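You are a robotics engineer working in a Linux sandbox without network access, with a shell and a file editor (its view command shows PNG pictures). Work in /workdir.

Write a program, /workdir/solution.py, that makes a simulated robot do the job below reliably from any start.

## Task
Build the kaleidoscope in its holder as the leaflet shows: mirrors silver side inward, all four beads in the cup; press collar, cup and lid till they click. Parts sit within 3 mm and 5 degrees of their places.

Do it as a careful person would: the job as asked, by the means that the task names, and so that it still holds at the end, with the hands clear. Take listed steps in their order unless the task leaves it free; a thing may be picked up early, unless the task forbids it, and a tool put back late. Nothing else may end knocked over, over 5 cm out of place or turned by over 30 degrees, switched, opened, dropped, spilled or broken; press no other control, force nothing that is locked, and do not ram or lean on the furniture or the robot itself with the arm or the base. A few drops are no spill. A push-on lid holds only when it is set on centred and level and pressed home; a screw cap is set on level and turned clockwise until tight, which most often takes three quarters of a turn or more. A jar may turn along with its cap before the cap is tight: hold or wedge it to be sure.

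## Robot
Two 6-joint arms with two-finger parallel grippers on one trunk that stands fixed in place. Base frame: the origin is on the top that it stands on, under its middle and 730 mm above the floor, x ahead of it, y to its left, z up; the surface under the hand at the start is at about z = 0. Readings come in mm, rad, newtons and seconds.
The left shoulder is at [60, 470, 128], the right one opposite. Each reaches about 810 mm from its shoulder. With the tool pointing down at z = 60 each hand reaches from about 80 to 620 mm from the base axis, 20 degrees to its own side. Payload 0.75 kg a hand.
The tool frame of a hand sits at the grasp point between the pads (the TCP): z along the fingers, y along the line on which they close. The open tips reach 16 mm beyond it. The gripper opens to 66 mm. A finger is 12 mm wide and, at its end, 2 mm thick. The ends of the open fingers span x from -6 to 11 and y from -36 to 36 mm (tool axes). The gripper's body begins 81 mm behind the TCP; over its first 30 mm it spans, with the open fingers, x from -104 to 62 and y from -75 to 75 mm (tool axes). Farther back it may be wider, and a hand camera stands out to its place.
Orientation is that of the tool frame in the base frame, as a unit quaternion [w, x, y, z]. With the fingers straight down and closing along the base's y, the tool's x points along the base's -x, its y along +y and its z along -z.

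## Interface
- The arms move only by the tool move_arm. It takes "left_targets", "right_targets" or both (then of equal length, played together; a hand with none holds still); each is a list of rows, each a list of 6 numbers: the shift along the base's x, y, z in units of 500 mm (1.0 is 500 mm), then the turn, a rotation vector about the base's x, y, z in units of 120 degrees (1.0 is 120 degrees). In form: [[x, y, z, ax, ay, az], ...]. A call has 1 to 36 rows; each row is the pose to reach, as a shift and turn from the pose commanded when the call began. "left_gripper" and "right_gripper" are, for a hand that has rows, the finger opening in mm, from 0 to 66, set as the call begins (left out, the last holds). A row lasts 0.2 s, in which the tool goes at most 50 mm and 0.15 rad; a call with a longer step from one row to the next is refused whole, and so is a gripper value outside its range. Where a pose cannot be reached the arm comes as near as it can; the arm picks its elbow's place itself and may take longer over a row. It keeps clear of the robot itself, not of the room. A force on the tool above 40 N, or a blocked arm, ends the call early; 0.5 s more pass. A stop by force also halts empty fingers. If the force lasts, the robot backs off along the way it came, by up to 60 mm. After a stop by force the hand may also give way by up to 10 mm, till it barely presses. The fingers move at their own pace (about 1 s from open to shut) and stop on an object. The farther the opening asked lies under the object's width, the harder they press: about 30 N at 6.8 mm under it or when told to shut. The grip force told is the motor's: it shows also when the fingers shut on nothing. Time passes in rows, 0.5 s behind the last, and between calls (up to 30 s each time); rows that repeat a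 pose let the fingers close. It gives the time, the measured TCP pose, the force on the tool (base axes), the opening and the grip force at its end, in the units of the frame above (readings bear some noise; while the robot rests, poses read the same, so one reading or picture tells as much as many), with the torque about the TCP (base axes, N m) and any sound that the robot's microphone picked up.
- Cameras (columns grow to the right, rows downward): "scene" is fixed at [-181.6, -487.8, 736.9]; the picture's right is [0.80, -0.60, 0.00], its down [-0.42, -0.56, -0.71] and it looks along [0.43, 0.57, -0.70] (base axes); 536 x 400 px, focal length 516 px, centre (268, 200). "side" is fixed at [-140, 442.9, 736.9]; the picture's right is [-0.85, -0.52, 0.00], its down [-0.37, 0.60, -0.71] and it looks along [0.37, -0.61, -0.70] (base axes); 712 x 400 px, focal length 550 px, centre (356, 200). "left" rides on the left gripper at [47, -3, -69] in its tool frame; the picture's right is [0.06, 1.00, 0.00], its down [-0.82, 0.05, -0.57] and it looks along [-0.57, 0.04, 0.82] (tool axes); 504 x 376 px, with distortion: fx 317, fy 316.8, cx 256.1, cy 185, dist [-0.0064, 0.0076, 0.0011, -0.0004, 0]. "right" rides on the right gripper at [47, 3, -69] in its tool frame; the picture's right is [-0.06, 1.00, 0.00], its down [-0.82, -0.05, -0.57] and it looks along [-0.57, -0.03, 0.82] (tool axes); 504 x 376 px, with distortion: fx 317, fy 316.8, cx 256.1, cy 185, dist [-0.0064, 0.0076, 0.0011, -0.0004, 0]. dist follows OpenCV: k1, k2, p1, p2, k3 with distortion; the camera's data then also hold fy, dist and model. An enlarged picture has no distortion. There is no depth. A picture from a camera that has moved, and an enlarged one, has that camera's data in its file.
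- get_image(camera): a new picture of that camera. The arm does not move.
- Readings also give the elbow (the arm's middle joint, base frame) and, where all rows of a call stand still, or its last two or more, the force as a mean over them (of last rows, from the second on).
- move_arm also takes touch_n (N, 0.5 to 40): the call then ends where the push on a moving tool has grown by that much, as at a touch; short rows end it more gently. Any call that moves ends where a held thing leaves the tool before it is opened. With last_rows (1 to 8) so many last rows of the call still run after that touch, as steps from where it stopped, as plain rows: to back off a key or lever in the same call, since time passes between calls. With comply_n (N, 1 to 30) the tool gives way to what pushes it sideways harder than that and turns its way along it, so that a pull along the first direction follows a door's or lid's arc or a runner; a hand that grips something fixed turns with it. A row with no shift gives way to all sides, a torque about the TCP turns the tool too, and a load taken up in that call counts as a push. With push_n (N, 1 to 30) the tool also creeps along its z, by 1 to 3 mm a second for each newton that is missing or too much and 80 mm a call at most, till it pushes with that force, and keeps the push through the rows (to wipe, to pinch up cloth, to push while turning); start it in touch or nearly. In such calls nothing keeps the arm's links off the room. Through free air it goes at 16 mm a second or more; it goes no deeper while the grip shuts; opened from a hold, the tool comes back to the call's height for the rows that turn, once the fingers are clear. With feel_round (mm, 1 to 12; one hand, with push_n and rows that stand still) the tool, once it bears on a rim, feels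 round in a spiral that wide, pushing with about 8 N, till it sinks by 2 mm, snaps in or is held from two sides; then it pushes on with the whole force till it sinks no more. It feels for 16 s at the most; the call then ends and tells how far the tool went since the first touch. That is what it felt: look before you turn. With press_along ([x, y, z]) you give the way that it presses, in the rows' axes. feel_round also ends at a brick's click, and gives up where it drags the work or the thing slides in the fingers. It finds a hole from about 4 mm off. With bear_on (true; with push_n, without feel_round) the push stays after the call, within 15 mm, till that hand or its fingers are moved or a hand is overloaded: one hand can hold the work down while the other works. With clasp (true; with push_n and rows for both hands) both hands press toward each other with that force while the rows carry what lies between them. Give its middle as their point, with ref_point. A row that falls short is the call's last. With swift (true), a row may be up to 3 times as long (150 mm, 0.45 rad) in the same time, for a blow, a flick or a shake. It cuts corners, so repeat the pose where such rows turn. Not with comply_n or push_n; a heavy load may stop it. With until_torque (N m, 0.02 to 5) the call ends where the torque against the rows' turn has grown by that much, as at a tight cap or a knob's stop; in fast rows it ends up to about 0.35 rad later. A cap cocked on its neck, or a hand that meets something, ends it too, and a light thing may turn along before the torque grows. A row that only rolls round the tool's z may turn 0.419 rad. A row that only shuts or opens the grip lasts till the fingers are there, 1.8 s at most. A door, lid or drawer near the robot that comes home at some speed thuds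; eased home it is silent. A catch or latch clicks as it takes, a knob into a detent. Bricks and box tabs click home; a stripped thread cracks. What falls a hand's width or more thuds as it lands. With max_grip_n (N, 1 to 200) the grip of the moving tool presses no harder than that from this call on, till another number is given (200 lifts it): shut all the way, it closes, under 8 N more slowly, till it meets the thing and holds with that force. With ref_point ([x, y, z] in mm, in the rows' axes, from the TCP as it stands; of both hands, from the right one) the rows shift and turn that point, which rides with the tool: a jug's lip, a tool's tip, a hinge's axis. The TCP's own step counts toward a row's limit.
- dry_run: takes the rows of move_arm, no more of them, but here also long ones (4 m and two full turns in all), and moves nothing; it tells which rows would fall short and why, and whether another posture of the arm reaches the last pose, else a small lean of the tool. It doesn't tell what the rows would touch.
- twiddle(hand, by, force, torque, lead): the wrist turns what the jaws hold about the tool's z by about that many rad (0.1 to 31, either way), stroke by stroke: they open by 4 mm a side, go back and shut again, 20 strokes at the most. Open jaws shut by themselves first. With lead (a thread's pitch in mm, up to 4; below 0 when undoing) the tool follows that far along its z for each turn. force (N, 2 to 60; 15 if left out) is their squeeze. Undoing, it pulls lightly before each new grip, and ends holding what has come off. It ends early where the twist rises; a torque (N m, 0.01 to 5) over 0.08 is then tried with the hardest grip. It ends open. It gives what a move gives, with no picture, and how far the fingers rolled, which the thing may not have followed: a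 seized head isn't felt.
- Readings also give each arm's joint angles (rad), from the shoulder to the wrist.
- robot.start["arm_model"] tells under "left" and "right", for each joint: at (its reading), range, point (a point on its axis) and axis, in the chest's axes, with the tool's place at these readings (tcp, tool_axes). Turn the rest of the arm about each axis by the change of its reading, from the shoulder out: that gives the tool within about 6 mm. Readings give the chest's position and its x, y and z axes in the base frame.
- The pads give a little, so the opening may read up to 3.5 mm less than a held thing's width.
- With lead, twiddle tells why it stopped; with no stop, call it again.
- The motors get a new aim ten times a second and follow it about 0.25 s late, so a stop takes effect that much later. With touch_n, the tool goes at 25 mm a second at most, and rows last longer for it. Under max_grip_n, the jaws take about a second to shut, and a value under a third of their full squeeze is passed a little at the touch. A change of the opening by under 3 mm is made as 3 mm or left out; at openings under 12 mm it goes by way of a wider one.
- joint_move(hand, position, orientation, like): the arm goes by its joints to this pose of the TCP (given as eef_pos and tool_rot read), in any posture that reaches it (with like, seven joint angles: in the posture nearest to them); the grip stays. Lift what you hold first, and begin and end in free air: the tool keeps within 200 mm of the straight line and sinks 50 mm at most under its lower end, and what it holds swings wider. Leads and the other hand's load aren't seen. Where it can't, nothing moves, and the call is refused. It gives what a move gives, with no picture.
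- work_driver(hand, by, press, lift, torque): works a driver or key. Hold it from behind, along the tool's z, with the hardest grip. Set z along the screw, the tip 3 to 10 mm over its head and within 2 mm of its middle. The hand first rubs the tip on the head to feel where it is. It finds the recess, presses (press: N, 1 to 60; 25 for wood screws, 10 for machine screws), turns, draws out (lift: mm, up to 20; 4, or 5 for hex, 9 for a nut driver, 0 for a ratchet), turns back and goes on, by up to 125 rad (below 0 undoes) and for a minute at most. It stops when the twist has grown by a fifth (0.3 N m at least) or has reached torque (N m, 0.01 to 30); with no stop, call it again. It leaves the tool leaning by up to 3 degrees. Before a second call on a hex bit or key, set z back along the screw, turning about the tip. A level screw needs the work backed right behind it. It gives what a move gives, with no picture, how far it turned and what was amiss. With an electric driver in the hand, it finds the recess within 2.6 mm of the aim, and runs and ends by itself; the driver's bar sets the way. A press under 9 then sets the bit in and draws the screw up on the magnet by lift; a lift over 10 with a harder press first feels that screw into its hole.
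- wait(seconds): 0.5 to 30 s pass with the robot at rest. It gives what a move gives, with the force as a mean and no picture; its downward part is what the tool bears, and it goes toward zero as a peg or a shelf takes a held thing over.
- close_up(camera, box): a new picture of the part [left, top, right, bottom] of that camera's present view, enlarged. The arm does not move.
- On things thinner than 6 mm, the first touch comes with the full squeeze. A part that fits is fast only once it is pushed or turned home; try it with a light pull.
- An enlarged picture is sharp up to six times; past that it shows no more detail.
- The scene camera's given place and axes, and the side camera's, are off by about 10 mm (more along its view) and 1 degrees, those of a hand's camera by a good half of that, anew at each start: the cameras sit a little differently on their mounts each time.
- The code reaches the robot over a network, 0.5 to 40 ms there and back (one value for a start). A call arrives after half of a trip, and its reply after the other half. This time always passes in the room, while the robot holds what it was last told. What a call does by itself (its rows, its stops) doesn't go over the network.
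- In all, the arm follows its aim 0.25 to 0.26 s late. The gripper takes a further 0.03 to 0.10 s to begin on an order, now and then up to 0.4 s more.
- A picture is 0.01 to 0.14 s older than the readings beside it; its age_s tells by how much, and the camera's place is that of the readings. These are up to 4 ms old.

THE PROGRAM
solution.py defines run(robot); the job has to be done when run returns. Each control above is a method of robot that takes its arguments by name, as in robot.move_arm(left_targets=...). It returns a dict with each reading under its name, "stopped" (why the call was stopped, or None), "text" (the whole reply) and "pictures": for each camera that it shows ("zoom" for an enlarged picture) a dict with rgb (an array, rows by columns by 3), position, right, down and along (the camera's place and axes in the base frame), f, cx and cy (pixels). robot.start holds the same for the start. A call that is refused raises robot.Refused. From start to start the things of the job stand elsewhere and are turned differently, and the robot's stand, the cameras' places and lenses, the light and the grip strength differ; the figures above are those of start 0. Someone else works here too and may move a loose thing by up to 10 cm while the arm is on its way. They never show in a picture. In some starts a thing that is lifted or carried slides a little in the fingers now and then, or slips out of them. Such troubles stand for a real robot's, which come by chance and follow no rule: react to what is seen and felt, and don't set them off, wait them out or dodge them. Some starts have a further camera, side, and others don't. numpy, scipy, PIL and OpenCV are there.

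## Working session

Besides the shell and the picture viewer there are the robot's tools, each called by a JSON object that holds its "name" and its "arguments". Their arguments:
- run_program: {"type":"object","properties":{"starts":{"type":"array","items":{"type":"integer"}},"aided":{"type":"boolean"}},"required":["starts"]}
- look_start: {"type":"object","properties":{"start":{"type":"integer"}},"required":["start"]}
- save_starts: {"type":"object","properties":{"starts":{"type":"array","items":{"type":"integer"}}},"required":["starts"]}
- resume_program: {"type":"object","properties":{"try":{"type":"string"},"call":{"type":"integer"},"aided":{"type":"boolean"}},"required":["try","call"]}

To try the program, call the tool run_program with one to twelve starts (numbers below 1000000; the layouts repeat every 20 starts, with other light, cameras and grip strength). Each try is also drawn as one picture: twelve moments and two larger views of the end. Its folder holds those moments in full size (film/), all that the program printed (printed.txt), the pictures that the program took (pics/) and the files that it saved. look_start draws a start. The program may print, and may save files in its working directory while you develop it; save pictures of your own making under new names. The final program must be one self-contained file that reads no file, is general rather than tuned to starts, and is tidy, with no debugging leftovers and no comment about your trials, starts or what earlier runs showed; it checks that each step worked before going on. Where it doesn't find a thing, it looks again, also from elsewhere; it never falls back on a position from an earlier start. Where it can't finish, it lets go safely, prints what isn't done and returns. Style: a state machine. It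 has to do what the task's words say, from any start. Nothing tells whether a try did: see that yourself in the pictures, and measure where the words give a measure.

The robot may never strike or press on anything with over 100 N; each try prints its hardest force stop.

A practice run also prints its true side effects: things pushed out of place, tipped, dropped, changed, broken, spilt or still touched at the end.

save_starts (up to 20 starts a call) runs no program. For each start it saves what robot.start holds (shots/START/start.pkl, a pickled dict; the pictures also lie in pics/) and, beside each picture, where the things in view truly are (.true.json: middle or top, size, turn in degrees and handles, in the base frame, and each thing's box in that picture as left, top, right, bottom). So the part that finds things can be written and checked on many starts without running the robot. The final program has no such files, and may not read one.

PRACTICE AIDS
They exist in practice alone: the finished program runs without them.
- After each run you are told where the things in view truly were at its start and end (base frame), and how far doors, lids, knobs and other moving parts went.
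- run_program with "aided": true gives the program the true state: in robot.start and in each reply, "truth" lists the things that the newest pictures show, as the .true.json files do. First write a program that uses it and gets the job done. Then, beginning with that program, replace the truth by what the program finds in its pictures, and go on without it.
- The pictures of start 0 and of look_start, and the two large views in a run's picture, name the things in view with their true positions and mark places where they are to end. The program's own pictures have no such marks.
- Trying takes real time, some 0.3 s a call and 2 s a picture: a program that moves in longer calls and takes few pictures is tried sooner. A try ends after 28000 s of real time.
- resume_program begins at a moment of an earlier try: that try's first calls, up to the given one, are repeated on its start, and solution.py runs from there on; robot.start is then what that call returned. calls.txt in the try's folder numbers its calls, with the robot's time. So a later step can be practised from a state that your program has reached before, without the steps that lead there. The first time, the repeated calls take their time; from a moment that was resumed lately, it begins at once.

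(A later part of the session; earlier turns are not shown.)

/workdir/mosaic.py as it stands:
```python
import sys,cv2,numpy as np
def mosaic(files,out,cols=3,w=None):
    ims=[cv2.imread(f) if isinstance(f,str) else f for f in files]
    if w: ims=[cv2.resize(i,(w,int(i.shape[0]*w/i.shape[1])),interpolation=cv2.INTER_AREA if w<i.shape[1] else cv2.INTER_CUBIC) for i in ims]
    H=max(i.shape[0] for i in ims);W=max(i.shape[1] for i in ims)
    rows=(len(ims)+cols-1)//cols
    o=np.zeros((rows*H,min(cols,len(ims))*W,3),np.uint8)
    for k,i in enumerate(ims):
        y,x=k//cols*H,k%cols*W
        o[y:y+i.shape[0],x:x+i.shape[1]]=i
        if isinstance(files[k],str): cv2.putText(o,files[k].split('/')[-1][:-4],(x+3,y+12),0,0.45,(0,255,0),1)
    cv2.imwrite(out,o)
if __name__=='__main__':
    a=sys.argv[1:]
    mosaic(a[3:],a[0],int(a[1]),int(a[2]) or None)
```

```bash
cd /workdir && cat src/a_geometry.py src/b_edges.py src/c_kit.py
```

```text
"""Builds the bead kaleidoscope: mirrors, collar, cup, beads, lid.

The arms' readings are off by degrees, so every picture of a hand camera is fitted to a model of
the kit. Those fits train a model of each arm's true pose, and all fine moves are aimed with it.
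Lengths are in mm, angles in rad, and a pose is a 4 x 4 matrix.
"""
import copy
from collections import namedtuple

import cv2
import numpy as np
from scipy.spatial.transform import Rotation

X, Y, Z = np.eye(3)
DEG = np.pi / 180


# ---------------------------------------------------------------- geometry

def unit(v):
    v = np.asarray(v, float)
    return v / np.maximum(np.linalg.norm(v, axis=-1, keepdims=True), 1e-12)


def rot(vector):
    return cv2.Rodrigues(np.array(vector, float))[0]


def rotvec(matrix):
    return Rotation.from_matrix(matrix).as_rotvec()


def pose(position=(0, 0, 0), rotation=np.eye(3)):
    out = np.eye(4)
    out[:3, :3], out[:3, 3] = rotation, position
    return out


def inv(a):
    return pose(-a[:3, :3].T @ a[:3, 3], a[:3, :3].T)


def carry(a, points):
    return np.asarray(points, float) @ a[:3, :3].T + a[:3, 3]


def shifted(a, shift):
    return pose(a[:3, 3] + shift, a[:3, :3])


def nudged(a, step):
    """The pose after a shift and a turn about its own origin, both in the outer axes."""
    return pose(a[:3, 3] + step[:3], rot(step[3:6]) @ a[:3, :3])


def gap(a, b):
    """The step that nudges b to a."""
    return np.r_[a[:3, 3] - b[:3, 3], rotvec(a[:3, :3] @ b[:3, :3].T)]


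def swing(a, b):
    """The least rotation that takes direction a to direction b."""
    axis = np.cross(unit(a), unit(b))
    return rot(unit(axis) * np.arctan2(np.linalg.norm(axis), unit(a) @ unit(b)))


def angle_between(a, b):
    return float(np.arccos(np.clip(unit(a) @ unit(b), -1, 1)))


def heading(angle):
    angle = np.asarray(angle, float)
    return np.stack([np.cos(angle), np.sin(angle), 0 * angle], -1)


def weights(shift, turn):
    """Information matrix of a pose known to that many mm and rad (one number or three each)."""
    return np.diag(1 / np.r_[np.broadcast_to(shift, 3), np.broadcast_to(turn, 3)] ** 2.0)


def moved_weights(info, offset):
    """The same information about a pose whose origin lies that far from the present one."""
    slope = np.eye(6)
    slope[:3, 3:] = np.cross(offset, np.eye(3)).T
    return slope.T @ info @ slope


# ---------------------------------------------------------------- fitting edge models to pictures

# Samples of a model's edges: place, direction, a vector across the edge, and the least change of
# log colour that is expected across it (a direction in RGB, zero for any change).
Edges = namedtuple("Edges", "point along across colour tag")
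Fit = namedtuple("Fit", "pose info found share error")

BLUER = np.array([-1.0, 0.0, 1.0])
BRIGHTER = np.ones(3) / 3
ANY = np.zeros(3)


def join(parts):
    return Edges(*(np.concatenate(column) for column in zip(*parts)))


def pick(edges, keep):
    return Edges(*(column[keep] for column in edges))


def make_edges(point, along, across, colour, tag):
    spread = [np.broadcast_to(np.asarray(v, float), point.shape) for v in (along, across, colour)]
    return Edges(point, *spread, np.full(len(point), tag))


def line(a, b, across, colour=ANY, step=4.0, tag=0):
    a, b = np.asarray(a, float), np.asarray(b, float)
    count = max(2, int(np.linalg.norm(b - a) / step))
    share = (np.arange(count)[:, None] + 0.5) / count
    return make_edges(a + share * (b - a), unit(b - a), across, colour, tag)


def ring(radius, z, colour=ANY, count=72, tag=0):
    out = heading((np.arange(count) + 0.5) * 2 * np.pi / count)
    return make_edges(radius * out + z * Z, np.cross(Z, out), out, colour, tag)


def faces_eye(edges, eye):
    return np.sum((eye - edges.point) * edges.across, 1) > 0


def cylinder_outline(radius, low, high, eye, colour=ANY, count=72, step=3.0, tag=0):
    """The outline of an upright cylinder seen from above: far top rim, near foot and flanks."""
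    top, foot = ring(radius, high, colour, count, tag), ring(radius, low, colour, count, tag + 1)
    parts = [pick(top, ~faces_eye(top, eye)), pick(foot, faces_eye(foot, eye))]
    distance = np.hypot(eye[0], eye[1])
    if distance > 1.15 * radius:
        for side in (-1, 1):
            out = heading(np.arctan2(eye[1], eye[0]) + side * np.arccos(radius / distance))
            parts.append(line(radius * out + low * Z, radius * out + high * Z, out, colour, step, tag + 2))
    return join(parts)


def box_outline(low, high, eye, colour, count=24, blank=None):
    """The border of a box's faces that the eye sees; the face with the normal blank does not count."""
    middle, half = (np.asarray(high, float) + low) / 2, (np.asarray(high, float) - low) / 2
    normals = np.r_[np.eye(3), -np.eye(3)]
    shown = [(eye - middle) @ n > half @ np.abs(n) and not np.array_equal(n, blank) for n in normals]
    parts = []
    for face, face_shown in zip(normals, shown):
        for beside, beside_shown in zip(normals, shown):
            if face_shown and not beside_shown and face @ beside == 0:
                centre, along = middle + half * (face + beside), half * np.cross(face, beside)
                if along.any():
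                    parts.append(line(centre - along, centre + along, beside, colour, max(0.6, 2 * np.linalg.norm(along) / count)))
    return join(parts)


def behind_cylinder(points, eye, centre, radius, low, high):
    """Which points an upright cylinder hides from the eye."""
    ray = eye - points
    rise = np.where(np.abs(ray[:, 2]) < 1e-6, 1e-6, ray[:, 2])
    ends = np.sort([(low - points[:, 2]) / rise, (high - points[:, 2]) / rise], 0).clip(0, 1)
    start = points[:, :2] - np.asarray(centre)[:2]
    nearest = -np.sum(start * ray[:, :2], 1) / np.maximum(np.sum(ray[:, :2] ** 2, 1), 1e-9)
    passing = start + nearest.clip(*ends)[:, None] * ray[:, :2]
    return (ends[1] > ends[0]) & (np.linalg.norm(passing, axis=1) < radius)


def behind_box(points, eye, low, high):
    ray = eye - points
    ray = np.where(np.abs(ray) < 1e-6, 1e-6, ray)
    ends = np.sort([(np.asarray(low) - points) / ray, (np.asarray(high) - points) / ray], 0)
    return np.maximum(ends[0].max(1), 0) < np.minimum(ends[1].min(1), 1)


class View:
    """A picture without distortion, and the pose of its camera (x right, y down, z along)."""

    def __init__(self, picture):
        rgb = picture["rgb"]
        self.f, self.cx, self.cy = picture["f"], picture["cx"], picture["cy"]
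        if picture.get("dist") is not None:
            lens = np.array([[self.f, 0, self.cx], [0, picture["fy"], self.cy], [0, 0, 1]])
            ideal = np.array([[self.f, 0, self.cx], [0, self.f, self.cy], [0, 0, 1]])
            maps = cv2.initUndistortRectifyMap(lens, np.array(picture["dist"]), None, ideal,
                                               rgb.shape[1::-1], cv2.CV_32FC1)
            rgb = cv2.remap(rgb, *maps, cv2.INTER_LINEAR, borderMode=cv2.BORDER_REPLICATE)
        self.rgb = rgb.astype(np.float32)
        self.height, self.width = rgb.shape[:2]
        axes = np.array([picture[k] for k in ("right", "down", "along")]).T
        self.pose = pose(picture["position"], Rotation.from_matrix(axes).as_matrix())
        self.free = np.ones(rgb.shape[:2], np.uint8)

    def pixels(self, local):
        """Pixels of points given in the camera's axes; a pixel's middle has whole numbers."""
        depth = np.maximum(local[..., 2:], 1.0)
        return self.f * local[..., :2] / depth + (self.cx - 0.5, self.cy - 0.5)

    def project(self, points):
        return self.pixels(carry(inv(self.pose), points))

    def rays(self, pixels):
        flat = (np.asarray(pixels, float) - (self.cx - 0.5, self.cy - 0.5)) / self.f
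        return unit(np.concatenate([flat, np.ones_like(flat[..., :1])], -1)) @ self.pose[:3, :3].T

    def on_level(self, pixels, z):
        rays = self.rays(pixels)
        return self.pose[:3, 3] + rays * (z - self.pose[2, 3]) / np.minimum(rays[..., 2:], -1e-3)

    def sees(self, pixels, margin=3):
        u, v = pixels[..., 0], pixels[..., 1]
        inside = (u > margin) & (u < self.width - 1 - margin) & (v > margin) & (v < self.height - 1 - margin)
        rows, columns = v.clip(0, self.height - 1).astype(int), u.clip(0, self.width - 1).astype(int)
        return inside & (self.free[rows, columns] > 0)


def sample(image, pixels):
    flat = np.asarray(pixels, np.float32).reshape(-1, pixels.shape[-2], 2)
    out = [cv2.remap(image, some, None, cv2.INTER_LINEAR, borderMode=cv2.BORDER_REPLICATE)
           for some in np.array_split(flat, len(flat) // 30000 + 1)]
    return np.concatenate(out).reshape(pixels.shape[:-1] + image.shape[2:])


def log_colour(rgb):
    return np.log(np.maximum(rgb, 0) + 12)


def edges_in_view(model, place, view):
    """The model's edge samples that the view shows, with their pixels and normals there."""
    local = inv(view.pose) @ place
    edges = model(inv(local)[:3, 3])
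    points = carry(local, edges.point)
    pixels = view.pixels(points)
    along = view.pixels(carry(local, edges.point + 0.1 * edges.along)) - pixels
    across = view.pixels(carry(local, edges.point + 0.1 * edges.across)) - pixels
    normals = unit(along)[:, ::-1] * (1, -1)
    normals *= np.where(np.sum(normals * across, 1) < 0, -1, 1)[:, None]
    keep = (points[:, 2] > 15) & view.sees(pixels) & (np.linalg.norm(along, axis=1) * points[:, 2] > 0.015 * view.f)
    return pick(edges, keep), pixels[keep], normals[keep]


def edge_candidates(view, edges, pixels, normals, reach, contrast, most=4):
    """Offsets along each normal, in pixels, of the steps in the picture that may be that edge."""
    reach = int(np.ceil(reach)) + 4
    offsets = np.arange(-reach, reach + 1.0)
    beside = np.arange(-3, 4.0)[:, None, None, None] * (normals[:, ::-1] * (1, -1))[:, None]
    spots = pixels[:, None] + offsets[:, None] * normals[:, None]
    profile = sample(view.rgb, spots + beside).mean(0)
    slope = np.zeros_like(profile)
    slope[:, 2:-2] = (2 * (profile[:, 3:-1] - profile[:, 1:-3]) + profile[:, 4:] - profile[:, :-4]) / 3
    size = np.linalg.norm(slope, axis=2) / np.sqrt(3)
    change = log_colour(profile[:, 6:] + profile[:, 5:-1]) - log_colour(profile[:, :-6] + profile[:, 1:-5])
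    fitting = np.where(edges.colour.any(1)[:, None], np.sum(change * edges.colour[:, None], 2), 1.0)
    middle, before, after = size[:, 3:-3], size[:, 2:-4], size[:, 4:-2]
    peak = (middle > before) & (middle >= after) & (middle > contrast) & (fitting > 0.012 * contrast)
    peak &= view.sees(spots[:, 3:-3])
    strength = np.where(peak, np.sqrt(middle) * np.minimum(fitting, 0.3), 0)
    where = offsets[3:-3] + 0.5 * (before - after) / np.minimum(before - 2 * middle + after, -1e-6)
    best = np.argsort(-strength, 1)[:, :most]
    strength = np.take_along_axis(strength, best, 1)
    return np.take_along_axis(where, best, 1), strength / np.maximum(strength[:, :1], 1e-9)


def edge_rows(view, place, points, normals):
    """Each sample's pixel position along its normal, and its slope with a nudge of the pose."""
    arms = points @ place[:3, :3].T
    local = carry(inv(view.pose), arms + place[:3, 3])
    pull = np.c_[normals, -np.sum(normals * local[:, :2], 1) / local[:, 2]] * view.f / local[:, 2:]
    pull = pull @ view.pose[:3, :3].T
    return np.sum(view.pixels(local) * normals, 1), np.c_[pull, np.cross(arms, pull)]


def fit_pose(model, views, guess, prior, reaches=(8, 3), contrast=6.0, anchor=None):
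    """The pose at which a model's edges lie best on those of the views.

    model gives the edges seen from an eye in its own axes; prior is the information on anchor.
    """
    place, anchor = guess, guess if anchor is None else anchor
    info, misses = prior, np.zeros(0)
    for reach in reaches:
        seen = []
        for view in views:
            edges, pixels, normals = edges_in_view(model, place, view)
            if len(pixels):
                offsets, strength = edge_candidates(view, edges, pixels, normals, reach, contrast)
                seen.append((view, edges.point, normals, offsets + np.sum(pixels * normals, 1)[:, None], strength))
        if not seen:
            return Fit(place, prior, 0, 0.0, np.inf)
        for blur in np.geomspace(reach / 2, max(0.6, reach / 5), 5):
            info, pull, misses = prior.copy(), prior @ gap(anchor, place), []
            for view, points, normals, targets, strength in seen:
                at, rows = edge_rows(view, place, points, normals)
                off = targets - at[:, None]
                belief = strength * np.exp(-0.5 * (off / blur) ** 2)
                belief /= belief.sum(1, keepdims=True) + 0.03
                scale = 1 / max(blur, 1.0) ** 2
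                info += scale * rows.T @ (rows * belief.sum(1)[:, None])
                pull += scale * rows.T @ np.sum(belief * off, 1)
                misses.append(np.where(strength > 0, np.abs(off), np.inf).min(1))
            place = nudged(place, np.linalg.solve(info, pull))
    misses = np.concatenate(misses)
    close = misses[misses < 1.2]
    error = float(np.sqrt(np.mean(close ** 2))) if len(close) else np.inf
    return Fit(place, info - prior, len(close), len(close) / len(misses), error)


def slope_maps(view, blur):
    """The slopes of log colour to the right and downward."""
    smooth = log_colour(cv2.GaussianBlur(view.rgb, (0, 0), blur))
    return [cv2.Sobel(smooth, cv2.CV_32F, *order, scale=blur * 2.5 / 8) for order in ((1, 0), (0, 1))]


def aim_candidates(model, place, view, span, twist, count=3):
    """Turns of the camera, up to span across its view and twist about it, that match the model best."""
    edges, pixels, normals = edges_in_view(model, place, view)
    if len(pixels) < 20:
        return []
    keep = np.unique(np.linspace(0, len(pixels) - 1, 220).astype(int))
    edges, normals = pick(edges, keep), normals[keep]
    local = carry(inv(view.pose) @ place, edges.point)
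    across = np.arange(-span, span + 1e-6, 3.0 / view.f)
    turns = np.stack(np.meshgrid(across, across, np.arange(-twist, twist + 1e-6, 1.25 * DEG)), -1).reshape(-1, 3)
    maps, scores = slope_maps(view, 2.5), []
    for some in np.array_split(turns, len(turns) // 2000 + 1):
        spots = view.pixels(np.einsum("tij,nj->tni", Rotation.from_rotvec(some).as_matrix(), local))
        change = sum(np.einsum("tnc,nc->tn", sample(m, spots), edges.colour * normals[:, [k]]) for k, m in enumerate(maps))
        scores.append(np.sum(change.clip(-0.1, 0.3) * view.sees(spots), 1))
    scores, out = np.concatenate(scores), []
    for _ in range(count):
        best = turns[np.argmax(scores)]
        out.append(view.pose @ pose(rotation=rot(-best)))
        scores[np.linalg.norm((turns - best) * (1, 1, 0.4), axis=1) < 12 / view.f] = -np.inf
    return out


# ---------------------------------------------------------------- the kit
# Kit axes: the origin is on the table under the holder, z is up and the mirror stands lie toward +y.

BOARD_LOW, BOARD_HIGH = np.array([-120.0, -230.0, 0.0]), np.array([80.0, 230.0, 12.0])
MAT_LOW, MAT_HIGH = np.array([-112.5, -222.7, 12.0]), np.array([72.6, -46.4, 12.15])
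BOARD_TOP = BOARD_HIGH[2]
HOLDER_RADIUS, HOLDER_TOP = 36.25, 38.0
TUBE_RADIUS, TUBE_BORE, TUBE_TOP = 25.15, 22.55, 103.9
STANDS = [np.array([30.0, y, BOARD_TOP]) for y in (75, 135, 195)]
STAND_LOW, STAND_HIGH = np.array([-8.5, -20.3, 0.0]), np.array([8.5, 20.3, 20.4])
LEAFLET_FOOT, LEAFLET_LEAN = 135.0, 0.55
AREA_LOW, AREA_HIGH = np.array([-230.0, -380.0]), np.array([170.0, 380.0])


def rectangle_sides(low, high):
    corners = np.array([[low[0], low[1], 0], [high[0], low[1], 0], [high[0], high[1], 0], [low[0], high[1], 0]])
    return zip(corners, np.roll(corners, -1, 0), (-Y, X, Y, -X))


def behind_kit(points, eye):
    hidden = behind_cylinder(points, eye, (0, 0), HOLDER_RADIUS + 1, 0, HOLDER_TOP + 1)
    hidden |= behind_cylinder(points, eye, (0, 0), TUBE_RADIUS + 1, 0, TUBE_TOP + 0.5)
    for stand in STANDS:
        hidden |= behind_box(points, eye, stand + STAND_LOW, stand + STAND_HIGH + 2 * Z)
    return hidden


def tube_edges(eye):
    outline = cylinder_outline(TUBE_RADIUS, HOLDER_TOP + 4, TUBE_TOP, eye, -BLUER)
    return join([pick(outline, outline.tag != 1), ring(TUBE_BORE, TUBE_TOP, BLUER)])


def kit_edges(eye, capped=False):
    """Board, mat, stands, holder and tube; a capped tube does not show its rim."""
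    parts = []
    for a, b, out in rectangle_sides(BOARD_LOW, BOARD_HIGH):
        near = (eye - a) @ out > 0
        parts.append(line(a + BOARD_TOP * Z, b + BOARD_TOP * Z, out, -BRIGHTER if near else BLUER - 0.3 * Z, 5))
        if near:
            parts.append(line(a, b, out, BLUER, 8))
    for a, b, out in rectangle_sides(MAT_LOW, MAT_HIGH):
        parts.append(line(a + Z * MAT_HIGH[2], b + Z * MAT_HIGH[2], out, (BRIGHTER - BLUER) / 3, 4))
    for stand in STANDS:
        outline = box_outline(stand + STAND_LOW, stand + STAND_HIGH, eye, BRIGHTER, 8)
        parts.append(pick(outline, outline.point[:, 2] < BOARD_TOP + STAND_HIGH[2] - 0.1))
    flat = join(parts)
    hidden = behind_cylinder(flat.point, eye, (0, 0), HOLDER_RADIUS + 2, 0, HOLDER_TOP + 2)
    for stand in STANDS:
        hidden |= behind_box(flat.point, eye, stand + STAND_LOW + 0.2, stand + STAND_HIGH - 0.2)
    low = join([pick(flat, ~hidden), cylinder_outline(HOLDER_RADIUS, BOARD_TOP, HOLDER_TOP, eye, BRIGHTER)])
    low = pick(low, ~behind_cylinder(low.point, eye, (0, 0), TUBE_RADIUS + 2, 0, TUBE_TOP + 2))
    edges = join([low, tube_edges(eye)])
    if capped:
        edges = pick(edges, ~behind_cylinder(edges.point, eye, (0, 0), 30, 86, 150))
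    return edges


def centred_on_tube(view):
    """The camera's pose, shifted across its line of sight till the tube, which has some play, is at its place."""
    sight = np.r_[unit(view.pose[:3, 3] - TUBE_TOP * Z), 0, 0, 0]
    fit = fit_pose(tube_edges, [view], np.eye(4), weights(1, 0.02 * DEG) + 1e3 * np.outer(sight, sight), (6, 3, 2))
    return inv(fit.pose) @ view.pose if fit.share > 0.5 else view.pose


def search_kit(view):
    """The kit's pose in the view's outer axes, by a search over the reachable part of the table."""
    maps = slope_maps(view, max(2.0, 5.0 * view.f / np.linalg.norm(view.pose[:3, 3] - 200 * X)))
    places = np.stack(np.meshgrid(np.arange(90, 420, 8.0), np.arange(-240, 241, 8.0), [0.0]), -1).reshape(-1, 3)
    eye, found = view.pose[:3, 3] - 200 * X, []
    for yaw in np.arange(-180, 180, 3) * DEG:
        turn = rot(Z * yaw)
        edges = kit_edges(eye @ turn)
        edges = pick(edges, np.arange(len(edges.tag)) % 6 == 0)
        points = places[:, None] + edges.point @ turn.T
        pixels = view.project(points)
        middle = len(places) // 2
        along = unit(view.project(points[middle] + edges.along @ turn.T) - pixels[middle])
        across = view.project(points[middle] + edges.across @ turn.T) - pixels[middle]
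        normals = along[:, ::-1] * (1, -1)
        normals *= np.sign(np.sum(normals * across, 1))[:, None]
        change = sum(np.einsum("tnc,nc->tn", sample(m, pixels), edges.colour * normals[:, [k]]) for k, m in enumerate(maps))
        scores = np.sum(change.clip(-0.05, 0.3) * view.sees(pixels), 1)
        found.append((scores.max(), pose(places[scores.argmax()], turn)))
    found.sort(key=lambda item: -item[0])
    fits = [fit_pose(kit_edges, [view], guess, weights((30, 30, 12), (1.5 * DEG, 1.5 * DEG, 5 * DEG)), (12, 6, 3))
            for _, guess in found[:5]]
    return max(fits, key=lambda fit: fit.found)


# ---------------------------------------------------------------- the hand
# Tip axes: the tool's axes, with the origin midway between the ends of the fingers.

TIP = pose((3.1, 0, 16))
FINGER_OUTER = np.array([4.92, 1.8, 0.14]), np.array([0.2, 0.444, -1])
FINGER_INNER = np.array([-4.92, -0.09, -0.1]), np.array([-0.363, 0.102, -1])


def finger_corners(opening, side, outer, inner):
    """A finger's outline: back along its outer edge, the two corners of its end, back along its inner edge."""
    corners = [FINGER_OUTER[0] + outer * FINGER_OUTER[1], FINGER_OUTER[0], FINGER_OUTER[0] * (1, 0, 1),
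               FINGER_INNER[0], FINGER_INNER[0] + inner * FINGER_INNER[1]]
    return (np.array(corners) + Y * opening / 2) * (1, side, 1)


def finger_edges(opening):
    parts = []
    for side in (-1, 1):
        a, b, c, d, e = finger_corners(opening, side, 36, 50)
        parts += [line(a, b + 0.04 * (a - b), X, BRIGHTER, 1.0),
                  line(c + 0.1 * (d - c), d + 0.1 * (c - d), -side * Y, BRIGHTER, 0.4),
                  line(d + 0.06 * (e - d), e, -side * Y, BRIGHTER, 1.3)]
    return join(parts)


def fit_mount(views, opening, nominal):
    """The camera's true pose in tip axes, from the fingers, which stay dark in all views."""
    view = copy.copy(views[0])
    view.rgb, view.pose, view.free = np.max([v.rgb for v in views], 0), nominal, np.ones_like(view.free)
    edges = finger_edges(opening)
    shown, _, normals = edges_in_view(lambda eye: edges, np.eye(4), view)
    across, deep = np.arange(-15, 15.1, 0.75), np.arange(-24, 24.1, 1.5)
    shifts = np.stack(np.meshgrid(across, across, deep), -1).reshape(-1, 3) @ nominal[:3, :3].T
    maps, scores = [m.mean(2) for m in slope_maps(view, 2.0)], []
    for some in np.array_split(shifts, 8):
        spots = view.project(some[:, None] + shown.point[::3])
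        scores.append(sum(sample(m, spots) * normals[::3, k] for k, m in enumerate(maps)).clip(-0.1, 0.5).sum(1))
    guess = pose(shifts[np.concatenate(scores).argmax()])
    fit = fit_pose(lambda eye: edges, [view], guess, weights(20, 0.5 * DEG), (6, 3, 2), anchor=np.eye(4))
    return inv(fit.pose) @ nominal, fit
```

```bash
cd /workdir && cat src/e_parts.py dev/trace.py dv.py; ls runs | tail -12; ls runs/014_start209 runs/014_start209/film
```

```text
# ---------------------------------------------------------------- the parts
# A part's axes: the origin is in the middle of its foot and z is up; a mirror's silver side faces -x.

Kind = namedtuple("Kind", "name radius height edges contrast rings")
MIRROR_LOW, MIRROR_HIGH = np.array([-1.2, -15.1, 0.0]), np.array([1.2, 15.1, 102.0])


def seen_through(edges, eye, radius, z):
    """The samples that a round opening at height z does not hide."""
    share = (z - edges.point[:, 2]) / (eye[2] - edges.point[:, 2])
    passing = edges.point + share[:, None] * (eye - edges.point)
    return pick(edges, (share <= 0) | (np.hypot(passing[:, 0], passing[:, 1]) < radius))


def can_edges(radius, low, high, eye, colour=ANY):
    top = ring(radius, high)
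    return join([cylinder_outline(radius, low, high, eye, colour), pick(top, faces_eye(top, eye))])


def collar_edges(eye):
    inner = join([ring(26.8, 36), ring(21.5, 26), ring(21.5, 10)])
    return join([can_edges(28.65, 0, 36, eye, BLUER), seen_through(seen_through(inner, eye, 26.9, 36), eye, 21.4, 25.9)])


def cup_edges(eye):
    return join([can_edges(25.1, 0.8, 29, eye), ring(22.05, 30), ring(22.05, 3.9)])


def lid_edges(eye):
    return join([can_edges(28.65, 0, 11, eye), ring(25.5, 9)])


def mirror_edges(eye):
    """The outline of the blue back and sides, and that of the silver face unless it is seen at a graze."""
    edges = box_outline(MIRROR_LOW, MIRROR_HIGH, eye, -BLUER, blank=-X)
    if -eye[0] > 0.25 * np.linalg.norm(eye):
        edges = join([edges, box_outline(MIRROR_LOW, MIRROR_HIGH * (-1, 1, 1), eye, ANY)])
    return edges


COLLAR = Kind("collar", 28.65, 36.0, collar_edges, 4.0, [(28.0, 36), (21.5, 26)])
CUP = Kind("cup", 25.1, 30.0, cup_edges, 2.0, [(23.6, 29.5), (22.5, 3)])
LID = Kind("lid", 28.65, 12.0, lid_edges, 2.0, [(28.4, 10)])
MIRROR = Kind("mirror", 15.1, 102.0, mirror_edges, 4.0, [])
BEAD = Kind("bead", 8.2, 15.0, None, 0.0, [])

# Least and greatest log ratios of red to green, then of blue to green.
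BEAD_COLOURS = {"red": (0.72, 9, -0.75, 0.2), "green": (-9, -0.2, -9, -0.55),
                "orange": (0.56, 1.2, -9, -0.78), "purple": (0.3, 9, 0.25, 9)}


def off_board(spots):
    """How far outside the board's rim spots lie (below zero on the board), and which way is out."""
    middle, half = (BOARD_HIGH + BOARD_LOW)[:2] / 2, (BOARD_HIGH - BOARD_LOW)[:2] / 2
    local = spots[..., :2] - middle
    beyond = np.abs(local) - half
    outside = beyond.max(-1, keepdims=True) > 0
    way = unit(np.where(outside, beyond.clip(0), beyond == beyond.max(-1, keepdims=True)) * np.sign(local))
    return np.where(outside[..., 0], np.linalg.norm(beyond.clip(0), axis=-1), beyond.max(-1)), way


def resting(radius, spots):
    """Feet and axes of a round part at these spots: on the board, on the table, or leaning between them."""
    out, way = off_board(spots)
    slant = np.maximum(radius + out, BOARD_TOP + 5)
    for _ in range(3):
        slant = np.maximum(radius + out / np.sqrt(1 - (BOARD_TOP / slant) ** 2), BOARD_TOP + 5)
    sine = BOARD_TOP / slant
    upright = np.broadcast_to(Z, (len(out), 3))
    cases = [(out < 2, BOARD_TOP + 0 * out, upright), (out > radius - 2, 0 * out, upright),
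             ((out > -5) & (slant < 2 * radius), radius * sine, np.c_[way * sine[:, None], np.sqrt(1 - sine ** 2)])]
    return (np.concatenate([np.c_[spots[:, :2], z][fits] for fits, z, _ in cases]),
            np.concatenate([axes[fits] for fits, _, axes in cases]))


def grid(low, high, step):
    return np.stack(np.meshgrid(np.arange(low[0], high[0], step), np.arange(low[1], high[1], step)), -1).reshape(-1, 2)


def edge_grain(view, blur):
    """The way that edges run around each pixel, weak or strong, as the cosine and sine of twice its angle."""
    right, down = slope_maps(view, 0.9)
    scale = 1 / (np.sum(right ** 2 + down ** 2, 2) + 0.015 ** 2)
    grain = np.dstack([np.sum(right ** 2 - down ** 2, 2) * scale, 2 * np.sum(right * down, 2) * scale])
    return cv2.GaussianBlur(grain, (0, 0), blur)


def ring_scores(kind, views, feet, axes, count=18):
    """How well the views show the part's rings, all the way round, at each of these places."""
    first = unit(np.cross(axes, X))
    angles = np.arange(count)[:, None] * 2 * np.pi / count
    out = np.cos(angles) * first[:, None] + np.sin(angles) * np.cross(axes, first)[:, None]
    total, seen = np.zeros((2, len(feet), len(kind.rings), count))
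    for view in views:
        near = np.linalg.norm(view.project(feet) - (view.cx, view.cy), axis=1) < 0.7 * view.width
        if not near.any():
            continue
        grain = edge_grain(view, 1.3 * max(1.0, view.f / np.median(np.linalg.norm(feet[near] - view.pose[:3, 3], axis=1))))
        for k, (radius, z) in enumerate(kind.rings):
            pixels = view.project((feet + z * axes)[near, None] + radius * out[near])
            u, v = np.moveaxis(unit(np.roll(pixels, 1, 1) - np.roll(pixels, -1, 1)), -1, 0)
            found, shown = sample(grain, pixels), view.sees(pixels)
            total[near, k] += (found[..., 0] * (v * v - u * u) - found[..., 1] * 2 * u * v) * shown
            seen[near, k] += shown
    scores = np.sort((total / (seen + 0.5)).reshape(len(feet), -1), 1)
    return scores[:, scores.shape[1] // 9:scores.shape[1] * 2 // 3].mean(1)


def best_apart(spots, scores, apart, count):
    """Indices of the best spots that lie at least that far apart."""
    scores, out = scores.copy(), []
    while len(out) < count and scores.max(initial=0) > 0:
        out.append(scores.argmax())
        scores[np.linalg.norm(spots[:, :2] - spots[out[-1], :2], axis=1) < apart] = 0
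    return out


def hooked(kind, middle):
    """Feet and axes of a part that leans over a corner of the board, with its middle near this spot."""
    corner = np.where(middle[:2] > (BOARD_LOW + BOARD_HIGH)[:2] / 2, BOARD_HIGH[:2], BOARD_LOW[:2])
    if np.linalg.norm(middle[:2] - corner) > kind.radius + 6:
        return np.zeros((2, 0, 3))
    turns = np.arctan2(*np.sign(corner)[::-1]) + np.arange(-60, 61, 12) * DEG
    axes = np.array([np.sin(lean) * way + np.cos(lean) * Z for lean in np.arange(12, 29, 4) * DEG for way in heading(turns)])
    spots = grid(middle[:2] - 4.5, middle[:2] + 4.6, 1.5)
    feet = [np.c_[spots - axis[:2] * kind.height / 2, np.full(len(spots), kind.radius * np.hypot(*axis[:2]))] for axis in axes]
    return np.concatenate(feet), np.repeat(axes, len(spots), 0)


def fit_round(kind, views, middle):
    """The pose of a collar, cup or lid that rests near this spot, and how well it fits; no pose where it is not."""
    reach = 3.0 * max(1.0, views[-1].f / views[-1].pose[2, 3])
    feet, axes = resting(kind.radius, grid(middle[:2] - 12, middle[:2] + 12.1, 1.0))
    level = axes[:, 2] == 1
    best = (None, 0.0)
    for feet, axes, lean in ((feet[level], axes[level], 0.2), (feet[~level], axes[~level], 1.5), (*hooked(kind, middle), 2.5)):
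        scores = ring_scores(kind, views, feet, axes) if len(feet) else np.zeros(0)
        for k in best_apart(feet, scores, 2.5, 3):
            fit = fit_pose(kind.edges, views, pose(feet[k], swing(Z, axes[k])), weights((3, 3, lean / 2), lean * DEG),
                           (reach, 2), kind.contrast)
            worth = fit.share - 0.01 * lean
            if fit.found >= 70 and worth > max(best[1], 0.48):
                best = (fit.pose, worth)
    return best


def find_round(kind, views, taken):
    """The pose of a collar, cup or lid anywhere on the table, or None; taken lists where other things are."""
    feet, axes = resting(kind.radius, grid(AREA_LOW, AREA_HIGH, 3.0))
    scores = ring_scores(kind, views, feet, axes)
    middles = feet + axes * kind.height / 2
    for middle, radius in taken:
        scores[np.linalg.norm(middles[:, :2] - middle[:2], axis=1) < radius + kind.radius - 8] = 0
    fits = [fit_round(kind, views, middles[k]) for k in best_apart(middles, scores, 10, 3)]
    return max(fits, key=lambda fit: fit[1], default=[None])[0]


def colour_blobs(view, colour):
    """Rays to the middles of the patches of a bead's colour, and their radii as angles."""
    logs = np.log(cv2.GaussianBlur(view.rgb, (0, 0), 1.0) + 4)
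    red, blue, limits = logs[..., 0] - logs[..., 1], logs[..., 2] - logs[..., 1], BEAD_COLOURS[colour]
    mask = (red > limits[0]) & (red < limits[1]) & (blue > limits[2]) & (blue < limits[3]) & (logs.max(2) > 3.3)
    mask = cv2.morphologyEx(mask.astype(np.uint8), cv2.MORPH_CLOSE, np.ones((3, 3), np.uint8))
    hulls = [cv2.moments(cv2.convexHull(c)) for c in cv2.findContours(mask, cv2.RETR_EXTERNAL, cv2.CHAIN_APPROX_SIMPLE)[0]]
    blobs = np.array([(m["m10"] / m["m00"], m["m01"] / m["m00"], m["m00"]) for m in hulls if m["m00"] > 20]).reshape(-1, 3)
    rays = view.rays(blobs[:, :2])
    return rays, (np.sqrt(blobs[:, 2] / np.pi) + 0.7) / view.f * (rays @ view.pose[:3, 2]) ** 1.5


def find_bead(colour, views, levels, allowed):
    """The pose of the bead that the views agree on, with its foot at one of the levels, or None."""
    sightings = []
    for view in views:
        for ray, size in zip(*colour_blobs(view, colour)):
            for level in levels:
                distance = (level + BEAD.height / 2 - view.pose[2, 3]) / min(ray[2], -1e-3)
                foot, ratio = view.pose[:3, 3] + distance * ray - Z * BEAD.height / 2, size * distance / BEAD.radius
                if 0.6 < ratio < 1.4 and allowed(foot):
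                    sightings.append((foot, np.exp(-0.5 * ((ratio - 1) / 0.2) ** 2)))
    best, best_score = None, 0.25
    for foot, _ in sightings:
        near = [(spot, worth) for spot, worth in sightings if np.linalg.norm(spot - foot) < 5]
        shown = sum(view.sees(view.project(foot + Z * BEAD.height / 2), 8) for view in views)
        score = sum(worth for _, worth in near) / (max(shown, len(near)) + 1.2)
        if score > best_score:
            best, best_score = pose(np.average([s for s, _ in near], 0, [w ** 3 for _, w in near])), score
    return best


def on_table(foot):
    """Whether a bead's foot at this height agrees with what lies under it."""
    out = off_board(foot)[0]
    inside = np.all(foot[:2] > AREA_LOW) and np.all(foot[:2] < AREA_HIGH)
    return inside and (out < 2 if foot[2] > BOARD_TOP / 2 else out > BEAD.radius - 4)


def among_kit(kind, place):
    """The edge model of a part at about this place, less what the kit hides."""
    def model(eye):
        edges = kind.edges(eye)
        return pick(edges, ~behind_kit(carry(place, edges.point), carry(place, eye)))

    return model


def fit_mirror(views, place):
    """The pose of a mirror that stands in a stand or a slot at about this place, or None."""
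    prior = weights((0.5, 0.7, 0.3), np.array([0.5, 1, 2]) * DEG)
    fit = fit_pose(among_kit(MIRROR, place), views, place, prior, (10, 4), MIRROR.contrast)
    return fit.pose if fit.found > 15 and fit.share > 0.4 else None


def fit_held(kind, views, held):
    """The pose in tip axes of a part between the fingers, or None; the views are in tip axes too."""
    def attempt(guess, shift, turn, reaches):
        prior = moved_weights(weights((shift, 1, shift), np.array([1.5, turn, 1.5]) * DEG), held[:3, 3])
        return fit_pose(kind.edges, views, guess, prior, reaches, kind.contrast, held)

    best = attempt(held, 0.8, 2, (8, 3))
    turns = range(-6, 7, 3) if kind is MIRROR else range(-14, 15, 7)
    slid = max((attempt(pose((aside, 0, deeper), rot(Y * turn * DEG)) @ held, 4, 8, (14, 6, 3))
                for aside in (-4, 0, 4) for deeper in (-3, 2, 7) for turn in turns), key=lambda fit: fit.found)
    best = slid if slid.found > 1.04 * best.found + 1 else best
    return best.pose if best.found > 40 and best.share > 0.45 else None


def hide(view, kind, place):
    """Masks a part in a view."""
    if kind is MIRROR:
        points = box_points(MIRROR_LOW - 1, MIRROR_HIGH + 1, 200)
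    else:
        points = np.r_[ring(kind.radius + 1.5, -1).point, ring(kind.radius + 1.5, kind.height + 1).point]
    cv2.fillPoly(view.free, [cv2.convexHull(view.project(carry(place, points)).round().astype(np.int32))], 0)


# ================= dev tracing
import pickle, time, traceback
np.set_printoptions(precision=2,suppress=True,linewidth=200)
_F=open('log.txt','w'); VIEWS=[]; JOB=[None]; STOP_AFTER=globals().get('STOP_AFTER'); TRUTH=[None]; NOTES=[]
def L(*a): print(' '.join(' '.join(str(x).split()) for x in a),file=_F,flush=True)
def P6(p): return 'None' if p is None else f'{p[:3,3]} z{p[:2,2]/DEG} yaw {np.arctan2(p[1,0],p[0,0])/DEG:.1f}'
def wrap(owner,name,after):
    f=getattr(owner,name)
    def g(*a,**k):
        r=f(*a,**k); after(r,*a,**k); return r
    g.__name__=name
    setattr(owner,name,g)
N=[0]
def F(arm): return np.array(arm.reply.get(arm.hand+'_mean force',arm.reply[arm.hand+'_contact_force'])).round(0)
def _read(r,arm,reply):
    N[0]+=1
    if reply.get('heard') or reply.get('stopped'): L('. !',reply.get('heard'),reply.get('stopped'),'F',F(arm),'w',arm.opening)
    if reply.get('stopped'): NOTES.append(f"{JOB[0].now}:{JOB[0].part and JOB[0].part.name}:{reply['stopped'][:40]}")
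wrap(Arm,'read',_read)
def _send(r,arm,places,hold=1,**o):
    if 'push_n' in o: L('. push',o['push_n'],'F',F(arm),'tip',P6(arm.tip()),'w',arm.opening)
wrap(Arm,'send',_send)
wrap(Arm,'line_to',lambda r,arm,t,*a,**o:L('. line',t[:3,3].round(1),'err',gap(arm.tip(),t)[:3].round(1),(gap(arm.tip(),t)[3:]/DEG).round(1),'F',F(arm)))
FOLLOW=[]
_follow=Arm.follow
def follow(arm,postures):
    j0=arm.joints.copy(); lag=arm.lag.copy(); _follow(arm,postures)
    FOLLOW.append(dict(hand=arm.hand,state=JOB[0].now,j0=j0,path=np.array(postures),j1=arm.joints.copy(),cmd=arm.commanded_joints(),lag=lag,F=F(arm),slope=arm.true.forward(arm.joints)[1]))
Arm.follow=follow
_settle=Arm.settle
def settle(arm,t,p,w,tol,rounds=12):
    n=N[0]; e0=carry(arm.tip(),p)-carry(t,p); _settle(arm,t,p,w,tol,rounds)
    if N[0]>n: L('. settle',N[0]-n,e0.round(1),'->',(carry(arm.tip(),p)-carry(t,p)).round(1))
Arm.settle=settle
wrap(Arm,'grip',lambda r,arm,o,**k:L('. grip',o,'->',arm.opening,arm.reply[arm.hand+'_grasp_force']))
NAMES={'mirror':'mirror strip','collar':'tube collar','cup':'bead cup','lid':'frosted lid','bead':'faceted bead'}
class Spy:
    def __init__(s,r): s.r=r; s.start=r.start; s.Refused=r.Refused
    def __getattr__(s,n):
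        f=getattr(s.r,n)
        def g(*a,**k):
            out=f(*a,**k)
            if n in('get_image','close_up'): TRUTH[0]=out.get('truth')
            return out
        return g
def things(t): return (t.get('things',t) if isinstance(t,dict) else t) or []
ORIGIN=[None]
def TR(part,place=None):
    if not TRUTH[0] or ORIGIN[0] is None: return ''
    c=[(np.array(t['centre'])-ORIGIN[0],t) for t in things(TRUTH[0]) if t['name']==NAMES[part.kind.name]]
    if place is not None and c:
        m=carry(place,Z*part.kind.height/2); d,t=min(c,key=lambda x:np.linalg.norm(x[0]-m))
        return f"| true {d} yaw {t.get('yaw')} tilt {t.get('tilt')} est-true {(m-d).round(1)}"
    return '| true '+' '.join(f"{d} tilt {t.get('tilt')};" for d,t in c)
def TUBE():
    c=[t for t in things(TRUTH[0] or []) if t['name']=='kaleidoscope tube']
    return f"tube {np.array(c[0]['centre'])-ORIGIN[0]} {c[0]['yaw']} {c[0]['tilt']}" if c and ORIGIN[0] is not None else ''
_fh=fit_held
def fit_held(kind,views,held):
    r=_fh(kind,views,held)
    if r is None: L('. NOFIT'); NOTES.append('nofit:'+kind.name)
    elif np.abs(gap(r,held)[:3]).max()>3: NOTES.append(f'slid:{kind.name}{gap(r,held)[:3].round(0)}')
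    return r
fit_held=fit_held
_learn=Arm.learn_from
def learn_from(arm,view,capped=False):
    b=view.pose@inv(arm.mount); f=_learn(arm,view,capped); g=gap(view.pose@inv(arm.mount),b)
    j=JOB[0]; view.hand=arm.hand; view.capped=capped; view.mount=arm.mount; view.held=j.held; view.part=j.part and j.part.name; view.state=getattr(j,'now',''); view.truth=TRUTH[0]
    VIEWS.append(view); L(f'. learn v{len(VIEWS)-1}',f and (f.found,round(f.share,2)),g[:3].round(1),(g[3:]/DEG).round(1)); return f
Arm.learn_from=learn_from
def _held(r,j,watched): VIEWS[-1].found=r; VIEWS[-1].tip=j.arm.tip(); L('. held',P6(r),TR(j.part,None if r is None else j.arm.tip()@r))
wrap(Job,'find_held',_held)
def _again(r,j,p,vs): vs[-1].place=r; L('. again',p.name,P6(r),TR(p,r))
wrap(Job,'find_again',_again)
def _seated(r,j,p,v): v.place=r; L('. seated',p.name,P6(r),TR(p,r),TUBE())
wrap(Job,'find_seated',_seated)
wrap(Job,'find',lambda r,j,p,vs:L('. find',p.name,P6(r)))
def _state(name):
    f=getattr(Job,name)
    def g(j):
        j.now=name; L(f'{name} {j.part.name if j.part else ""} {j.arm.hand if j.arm else ""} t={j.arm.reply["clock"] if j.arm else 0:.0f} n={N[0]}')
        if name=='push_home': NOTES.append(f'{name}:{j.part.name}')
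        if name in('look_around','recover'): NOTES.append(f'{name}:{j.part and j.part.name}')
        r=f(j)
        if STOP_AFTER and STOP_AFTER(j,r): return None
        return r
    g.__name__=name; setattr(Job,name,g)
import inspect
for _n,_f in list(vars(Job).items()):
    if _n in 'calibrate find_parts look_around choose approach take carry_over aim insert press release check recover finish give_up push_home set_down look_closer'.split(): _state(_n)
_init=Job.__init__
def init(j,robot): JOB[0]=j; j.now=''; _init(j,robot)
Job.__init__=init
_run=run
def run(robot):
    t0=time.time(); tube=[t for t in things(robot.start.get('truth') or []) if t['name']=='kaleidoscope tube']
    if tube: ORIGIN[0]=np.array(tube[0]['centre'])*(1,1,0)
    else: ORIGIN[0]=np.array([183.,40,0])
    try: _run(Spy(robot))
    except Exception: print(traceback.format_exc()[-500:]); L(traceback.format_exc())
    j=JOB[0]
    print('built',sum(p.built for p in j.parts),''.join(str(p.tries) for p in j.parts),f'{time.time()-t0:.0f}s',' '.join(NOTES)[:300])
    log=[]
    for v in VIEWS: d=dict(v.__dict__); d['rgb']=v.rgb.round().astype(np.uint8); log.append(d)
    pickle.dump(dict(log=log,follow=FOLLOW,start=dict(robot.start),arms={a.hand:dict(mount=a.mount,terms=a.true.terms,stand=a.true.stand,seen=a.true.seen,rest=a.true.rest) for a in j.arms}),open('log.pkl','wb'))
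import glob,pickle,sys,time,os
for f in sorted(glob.glob('/workdir/src/[a-y]_*.py')): exec(compile(open(f).read(),f,'exec'))
np.set_printoptions(precision=2,suppress=True,linewidth=200)
from mosaic import mosaic
def draw(view,items,scale=2,text=''):
    im=cv2.resize(view.rgb.clip(0,255).astype(np.uint8)[:,:,::-1],None,fx=scale,fy=scale,interpolation=cv2.INTER_CUBIC)
    for model,place in items:
        e,px,n=edges_in_view(model,place,view)
        if len(px)==0: continue
        off,st=edge_candidates(view,e,px,n,3,3.0)
        miss=np.where(st>0,np.abs(off),9).min(1)
        for p,m in zip(px,miss):
            cv2.circle(im,tuple(np.round(((p+.5)*scale-.5)*16).astype(int)),12,(0,255,0) if m<1.2 else (0,0,255),-1,cv2.LINE_AA,4)
    cv2.putText(im,text,(3,28),0,0.5,(0,255,255),1)
    return im
def bundle(builder,G,names,groups,iters=(5,3,2,2),prior=None,contrast=6.0,extra=False,verbose=True):
    """groups: list of [views, place]; builder(eye,g). Refines G[names] and each place."""
    prior=weights(30,5*DEG) if prior is None else prior
    for reach in iters:
        n=len(names)+(3 if extra else 0); H=np.eye(n)*0.05; b=np.zeros(n); tags={}; fits=[]
        for gr in groups:
            f=fit_pose(lambda eye:builder(eye,G),gr[0],gr[1],prior,(reach,2),contrast); gr[1]=f.pose; fits.append(f)
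            RR=[];DD=[];OO=[];WW=[]
            for v in gr[0]:
                e,px,nm=edges_in_view(lambda eye:builder(eye,G),gr[1],v)
                if len(px)==0: continue
                off,st=edge_candidates(v,e,px,nm,reach,contrast)
                k=np.argmax(st*np.exp(-.5*(off/(reach/1.5))**2),1); o=off[np.arange(len(k)),k]; ok=st[np.arange(len(k)),k]>0
                at,rows=edge_rows(v,gr[1],e.point,nm); D=np.zeros((len(at),n))
                for j,name in enumerate(names):
                    g=dict(G); g[name]+=1e-5
                    e2,px2,_=edges_in_view(lambda eye:builder(eye,g),gr[1],v)
                    if len(px2)==len(px): D[:,j]=np.sum((px2-px)*nm,1)/1e-5
                if extra: D[:,-3]=np.sum((px-(v.cx,v.cy))*nm,1)/100; D[:,-2:]=nm
                D[np.abs(D).max(1)>1e3]=0
                w=ok/(1+(o/(reach/3))**2)**2
                RR.append(rows);DD.append(D);OO.append(o);WW.append(w)
                for t,a,c in zip(e.tag,o,ok): tags.setdefault(t,[]).append(a if c else np.nan)
            if not RR: continue
            rows,D,o,w=map(np.concatenate,(RR,DD,OO,WW))
            A=np.linalg.inv(rows.T@(rows*w[:,None])+prior); C=D.T@(rows*w[:,None])
            H+=D.T@(D*w[:,None])-C@A@C.T; b+=D.T@(w*o)-C@A@(rows.T@(w*o))
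        d=np.linalg.solve(H,b)
        for j,name in enumerate(names): G[name]+=d[j]
    if verbose:
        sd=0.4*np.sqrt(np.diag(np.linalg.inv(H)))
        print(' '.join(f'{k}={G[k]:.2f}({s:.2f})' for k,s in zip(names,sd)), d[len(names):])
        print(' '.join(f'{t}:n{len(a)},{np.mean(np.abs(a)<1.2):.2f},{np.nanmedian(a):+.2f},{np.nanmedian(np.abs(a)):.2f}|' for t,a in sorted(tags.items())))
    return fits
def load(run):
    D=pickle.load(open(f'/workdir/runs/{run}/log.pkl','rb')); V=[]
    for d in D['log']:
        v=View.__new__(View); v.__dict__.update(d); v.rgb=d['rgb'].astype(np.float32); V.append(v)
    D['views']=V
    return D
def ortho(v,origin,ax,ay,half,res,gain=1.0,grid=5):
    hx,hy=np.broadcast_to(half,2)
    a=np.arange(-hx,hx,1/res); b=np.arange(-hy,hy,1/res)
    P=np.array(origin,float)+a[None,:,None]*np.array(ax,float)-b[:,None,None]*np.array(ay,float)
    im=(255*(sample(v.rgb,v.project(P))*gain/255).clip(0,1)**0.7).astype(np.uint8)[:,:,::-1].copy()
    for g in np.arange(-(hx//grid)*grid,hx,grid):
        for h in np.arange(-(hy//grid)*grid,hy,grid):
            cv2.circle(im,(int((g+hx)*res),int((h+hy)*res)),2 if g==0 or h==0 else 1,(0,255,0),-1)
    return im
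class Fake:
    def __init__(s,start): s.start=start
def recal(D,model=None):
    """relearn both arms from all wide views, tube views first; re-place all views"""
    arms={}
    for h in('left','right'):
        a=Arm(Fake(D['start']),h); d=D['arms'][h]; a.mount=d['mount']; a.true.stand=d['stand']; arms[h]=a
        vs=[v for v in D['views'] if v.hand==h and v.width==504 and v.f<330]
        vs=vs[1:]+vs[:1]
        for v in vs:
            a.place_view(v); a.learn_from(v)
        for v in D['views']:
            if v.hand==h: a.place_view(v)
    D['A']=arms
    return D
def truth_of(D,name):
    O=np.array([t for t in D['truth'] if t['name']=='kaleidoscope tube'][0]['centre'])*(1,1,0)
    return [(np.array(t['centre'])-O,t) for t in D['truth'] if t['name']==name]
def plot(panels,out='pics/m.png',cols=3,size=(480,320)):
    ims=[]
    for title,x,y,*c in panels:
        x,y=np.array(x,float),np.array(y,float); W,H=size; im=np.full((H,W,3),255,np.uint8); c=c[0] if c else np.zeros(len(x),int)
        x0,x1,y0,y1=x.min(),x.max()+1e-9,y.min(),y.max()+1e-9
        U=lambda a:int(40+(a-x0)/(x1-x0)*(W-50)); V=lambda b:int(H-20-(b-y0)/(y1-y0)*(H-40))
        for lo,hi,ax in((x0,x1,0),(y0,y1,1)):
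            st=10**np.floor(np.log10((hi-lo)/2)); st*=1 if (hi-lo)/st<9 else 2
            for g in np.arange(np.ceil(lo/st)*st,hi,st):
                col=(120,)*3 if abs(g)<1e-9 else (220,)*3
                if ax: cv2.line(im,(40,V(g)),(W,V(g)),col); cv2.putText(im,f'{g:.3g}',(0,V(g)+4),0,.38,(0,0,0))
                else: cv2.line(im,(U(g),0),(U(g),H-20),col); cv2.putText(im,f'{g:.3g}',(U(g)-8,H-6),0,.38,(0,0,0))
        pal=[(200,0,0),(0,0,220),(0,150,0),(0,140,220),(160,0,160),(120,120,0)]
        for a,b,k in zip(x,y,c): cv2.circle(im,(U(a),V(b)),2,pal[int(k)%6],-1)
        cv2.putText(im,title,(45,14),0,.5,(0,0,0)); ims.append(im)
    mosaic(ims,out,cols)
RUNS=[f'008_start{s}' for s in range(100,110)]+[f'009_start{s}' for s in range(110,120)]
012_start207
012_start208
013_start203
013_start208
014_start200
014_start202
014_start204
014_start206
014_start207
014_start209
014_start210
014_start211
runs/014_start209:
calls.txt
film
film.png
log.pkl
log.txt
pics
printed.txt
solution.py

runs/014_start209/film:
00_0s.png
01_36s.png
02_71s.png
03_107s.png
04_134s.png
05_186s.png
06_232s.png
07_324s.png
08_404s.png
09_556s.png
10_653s.png
11_756s.png
```

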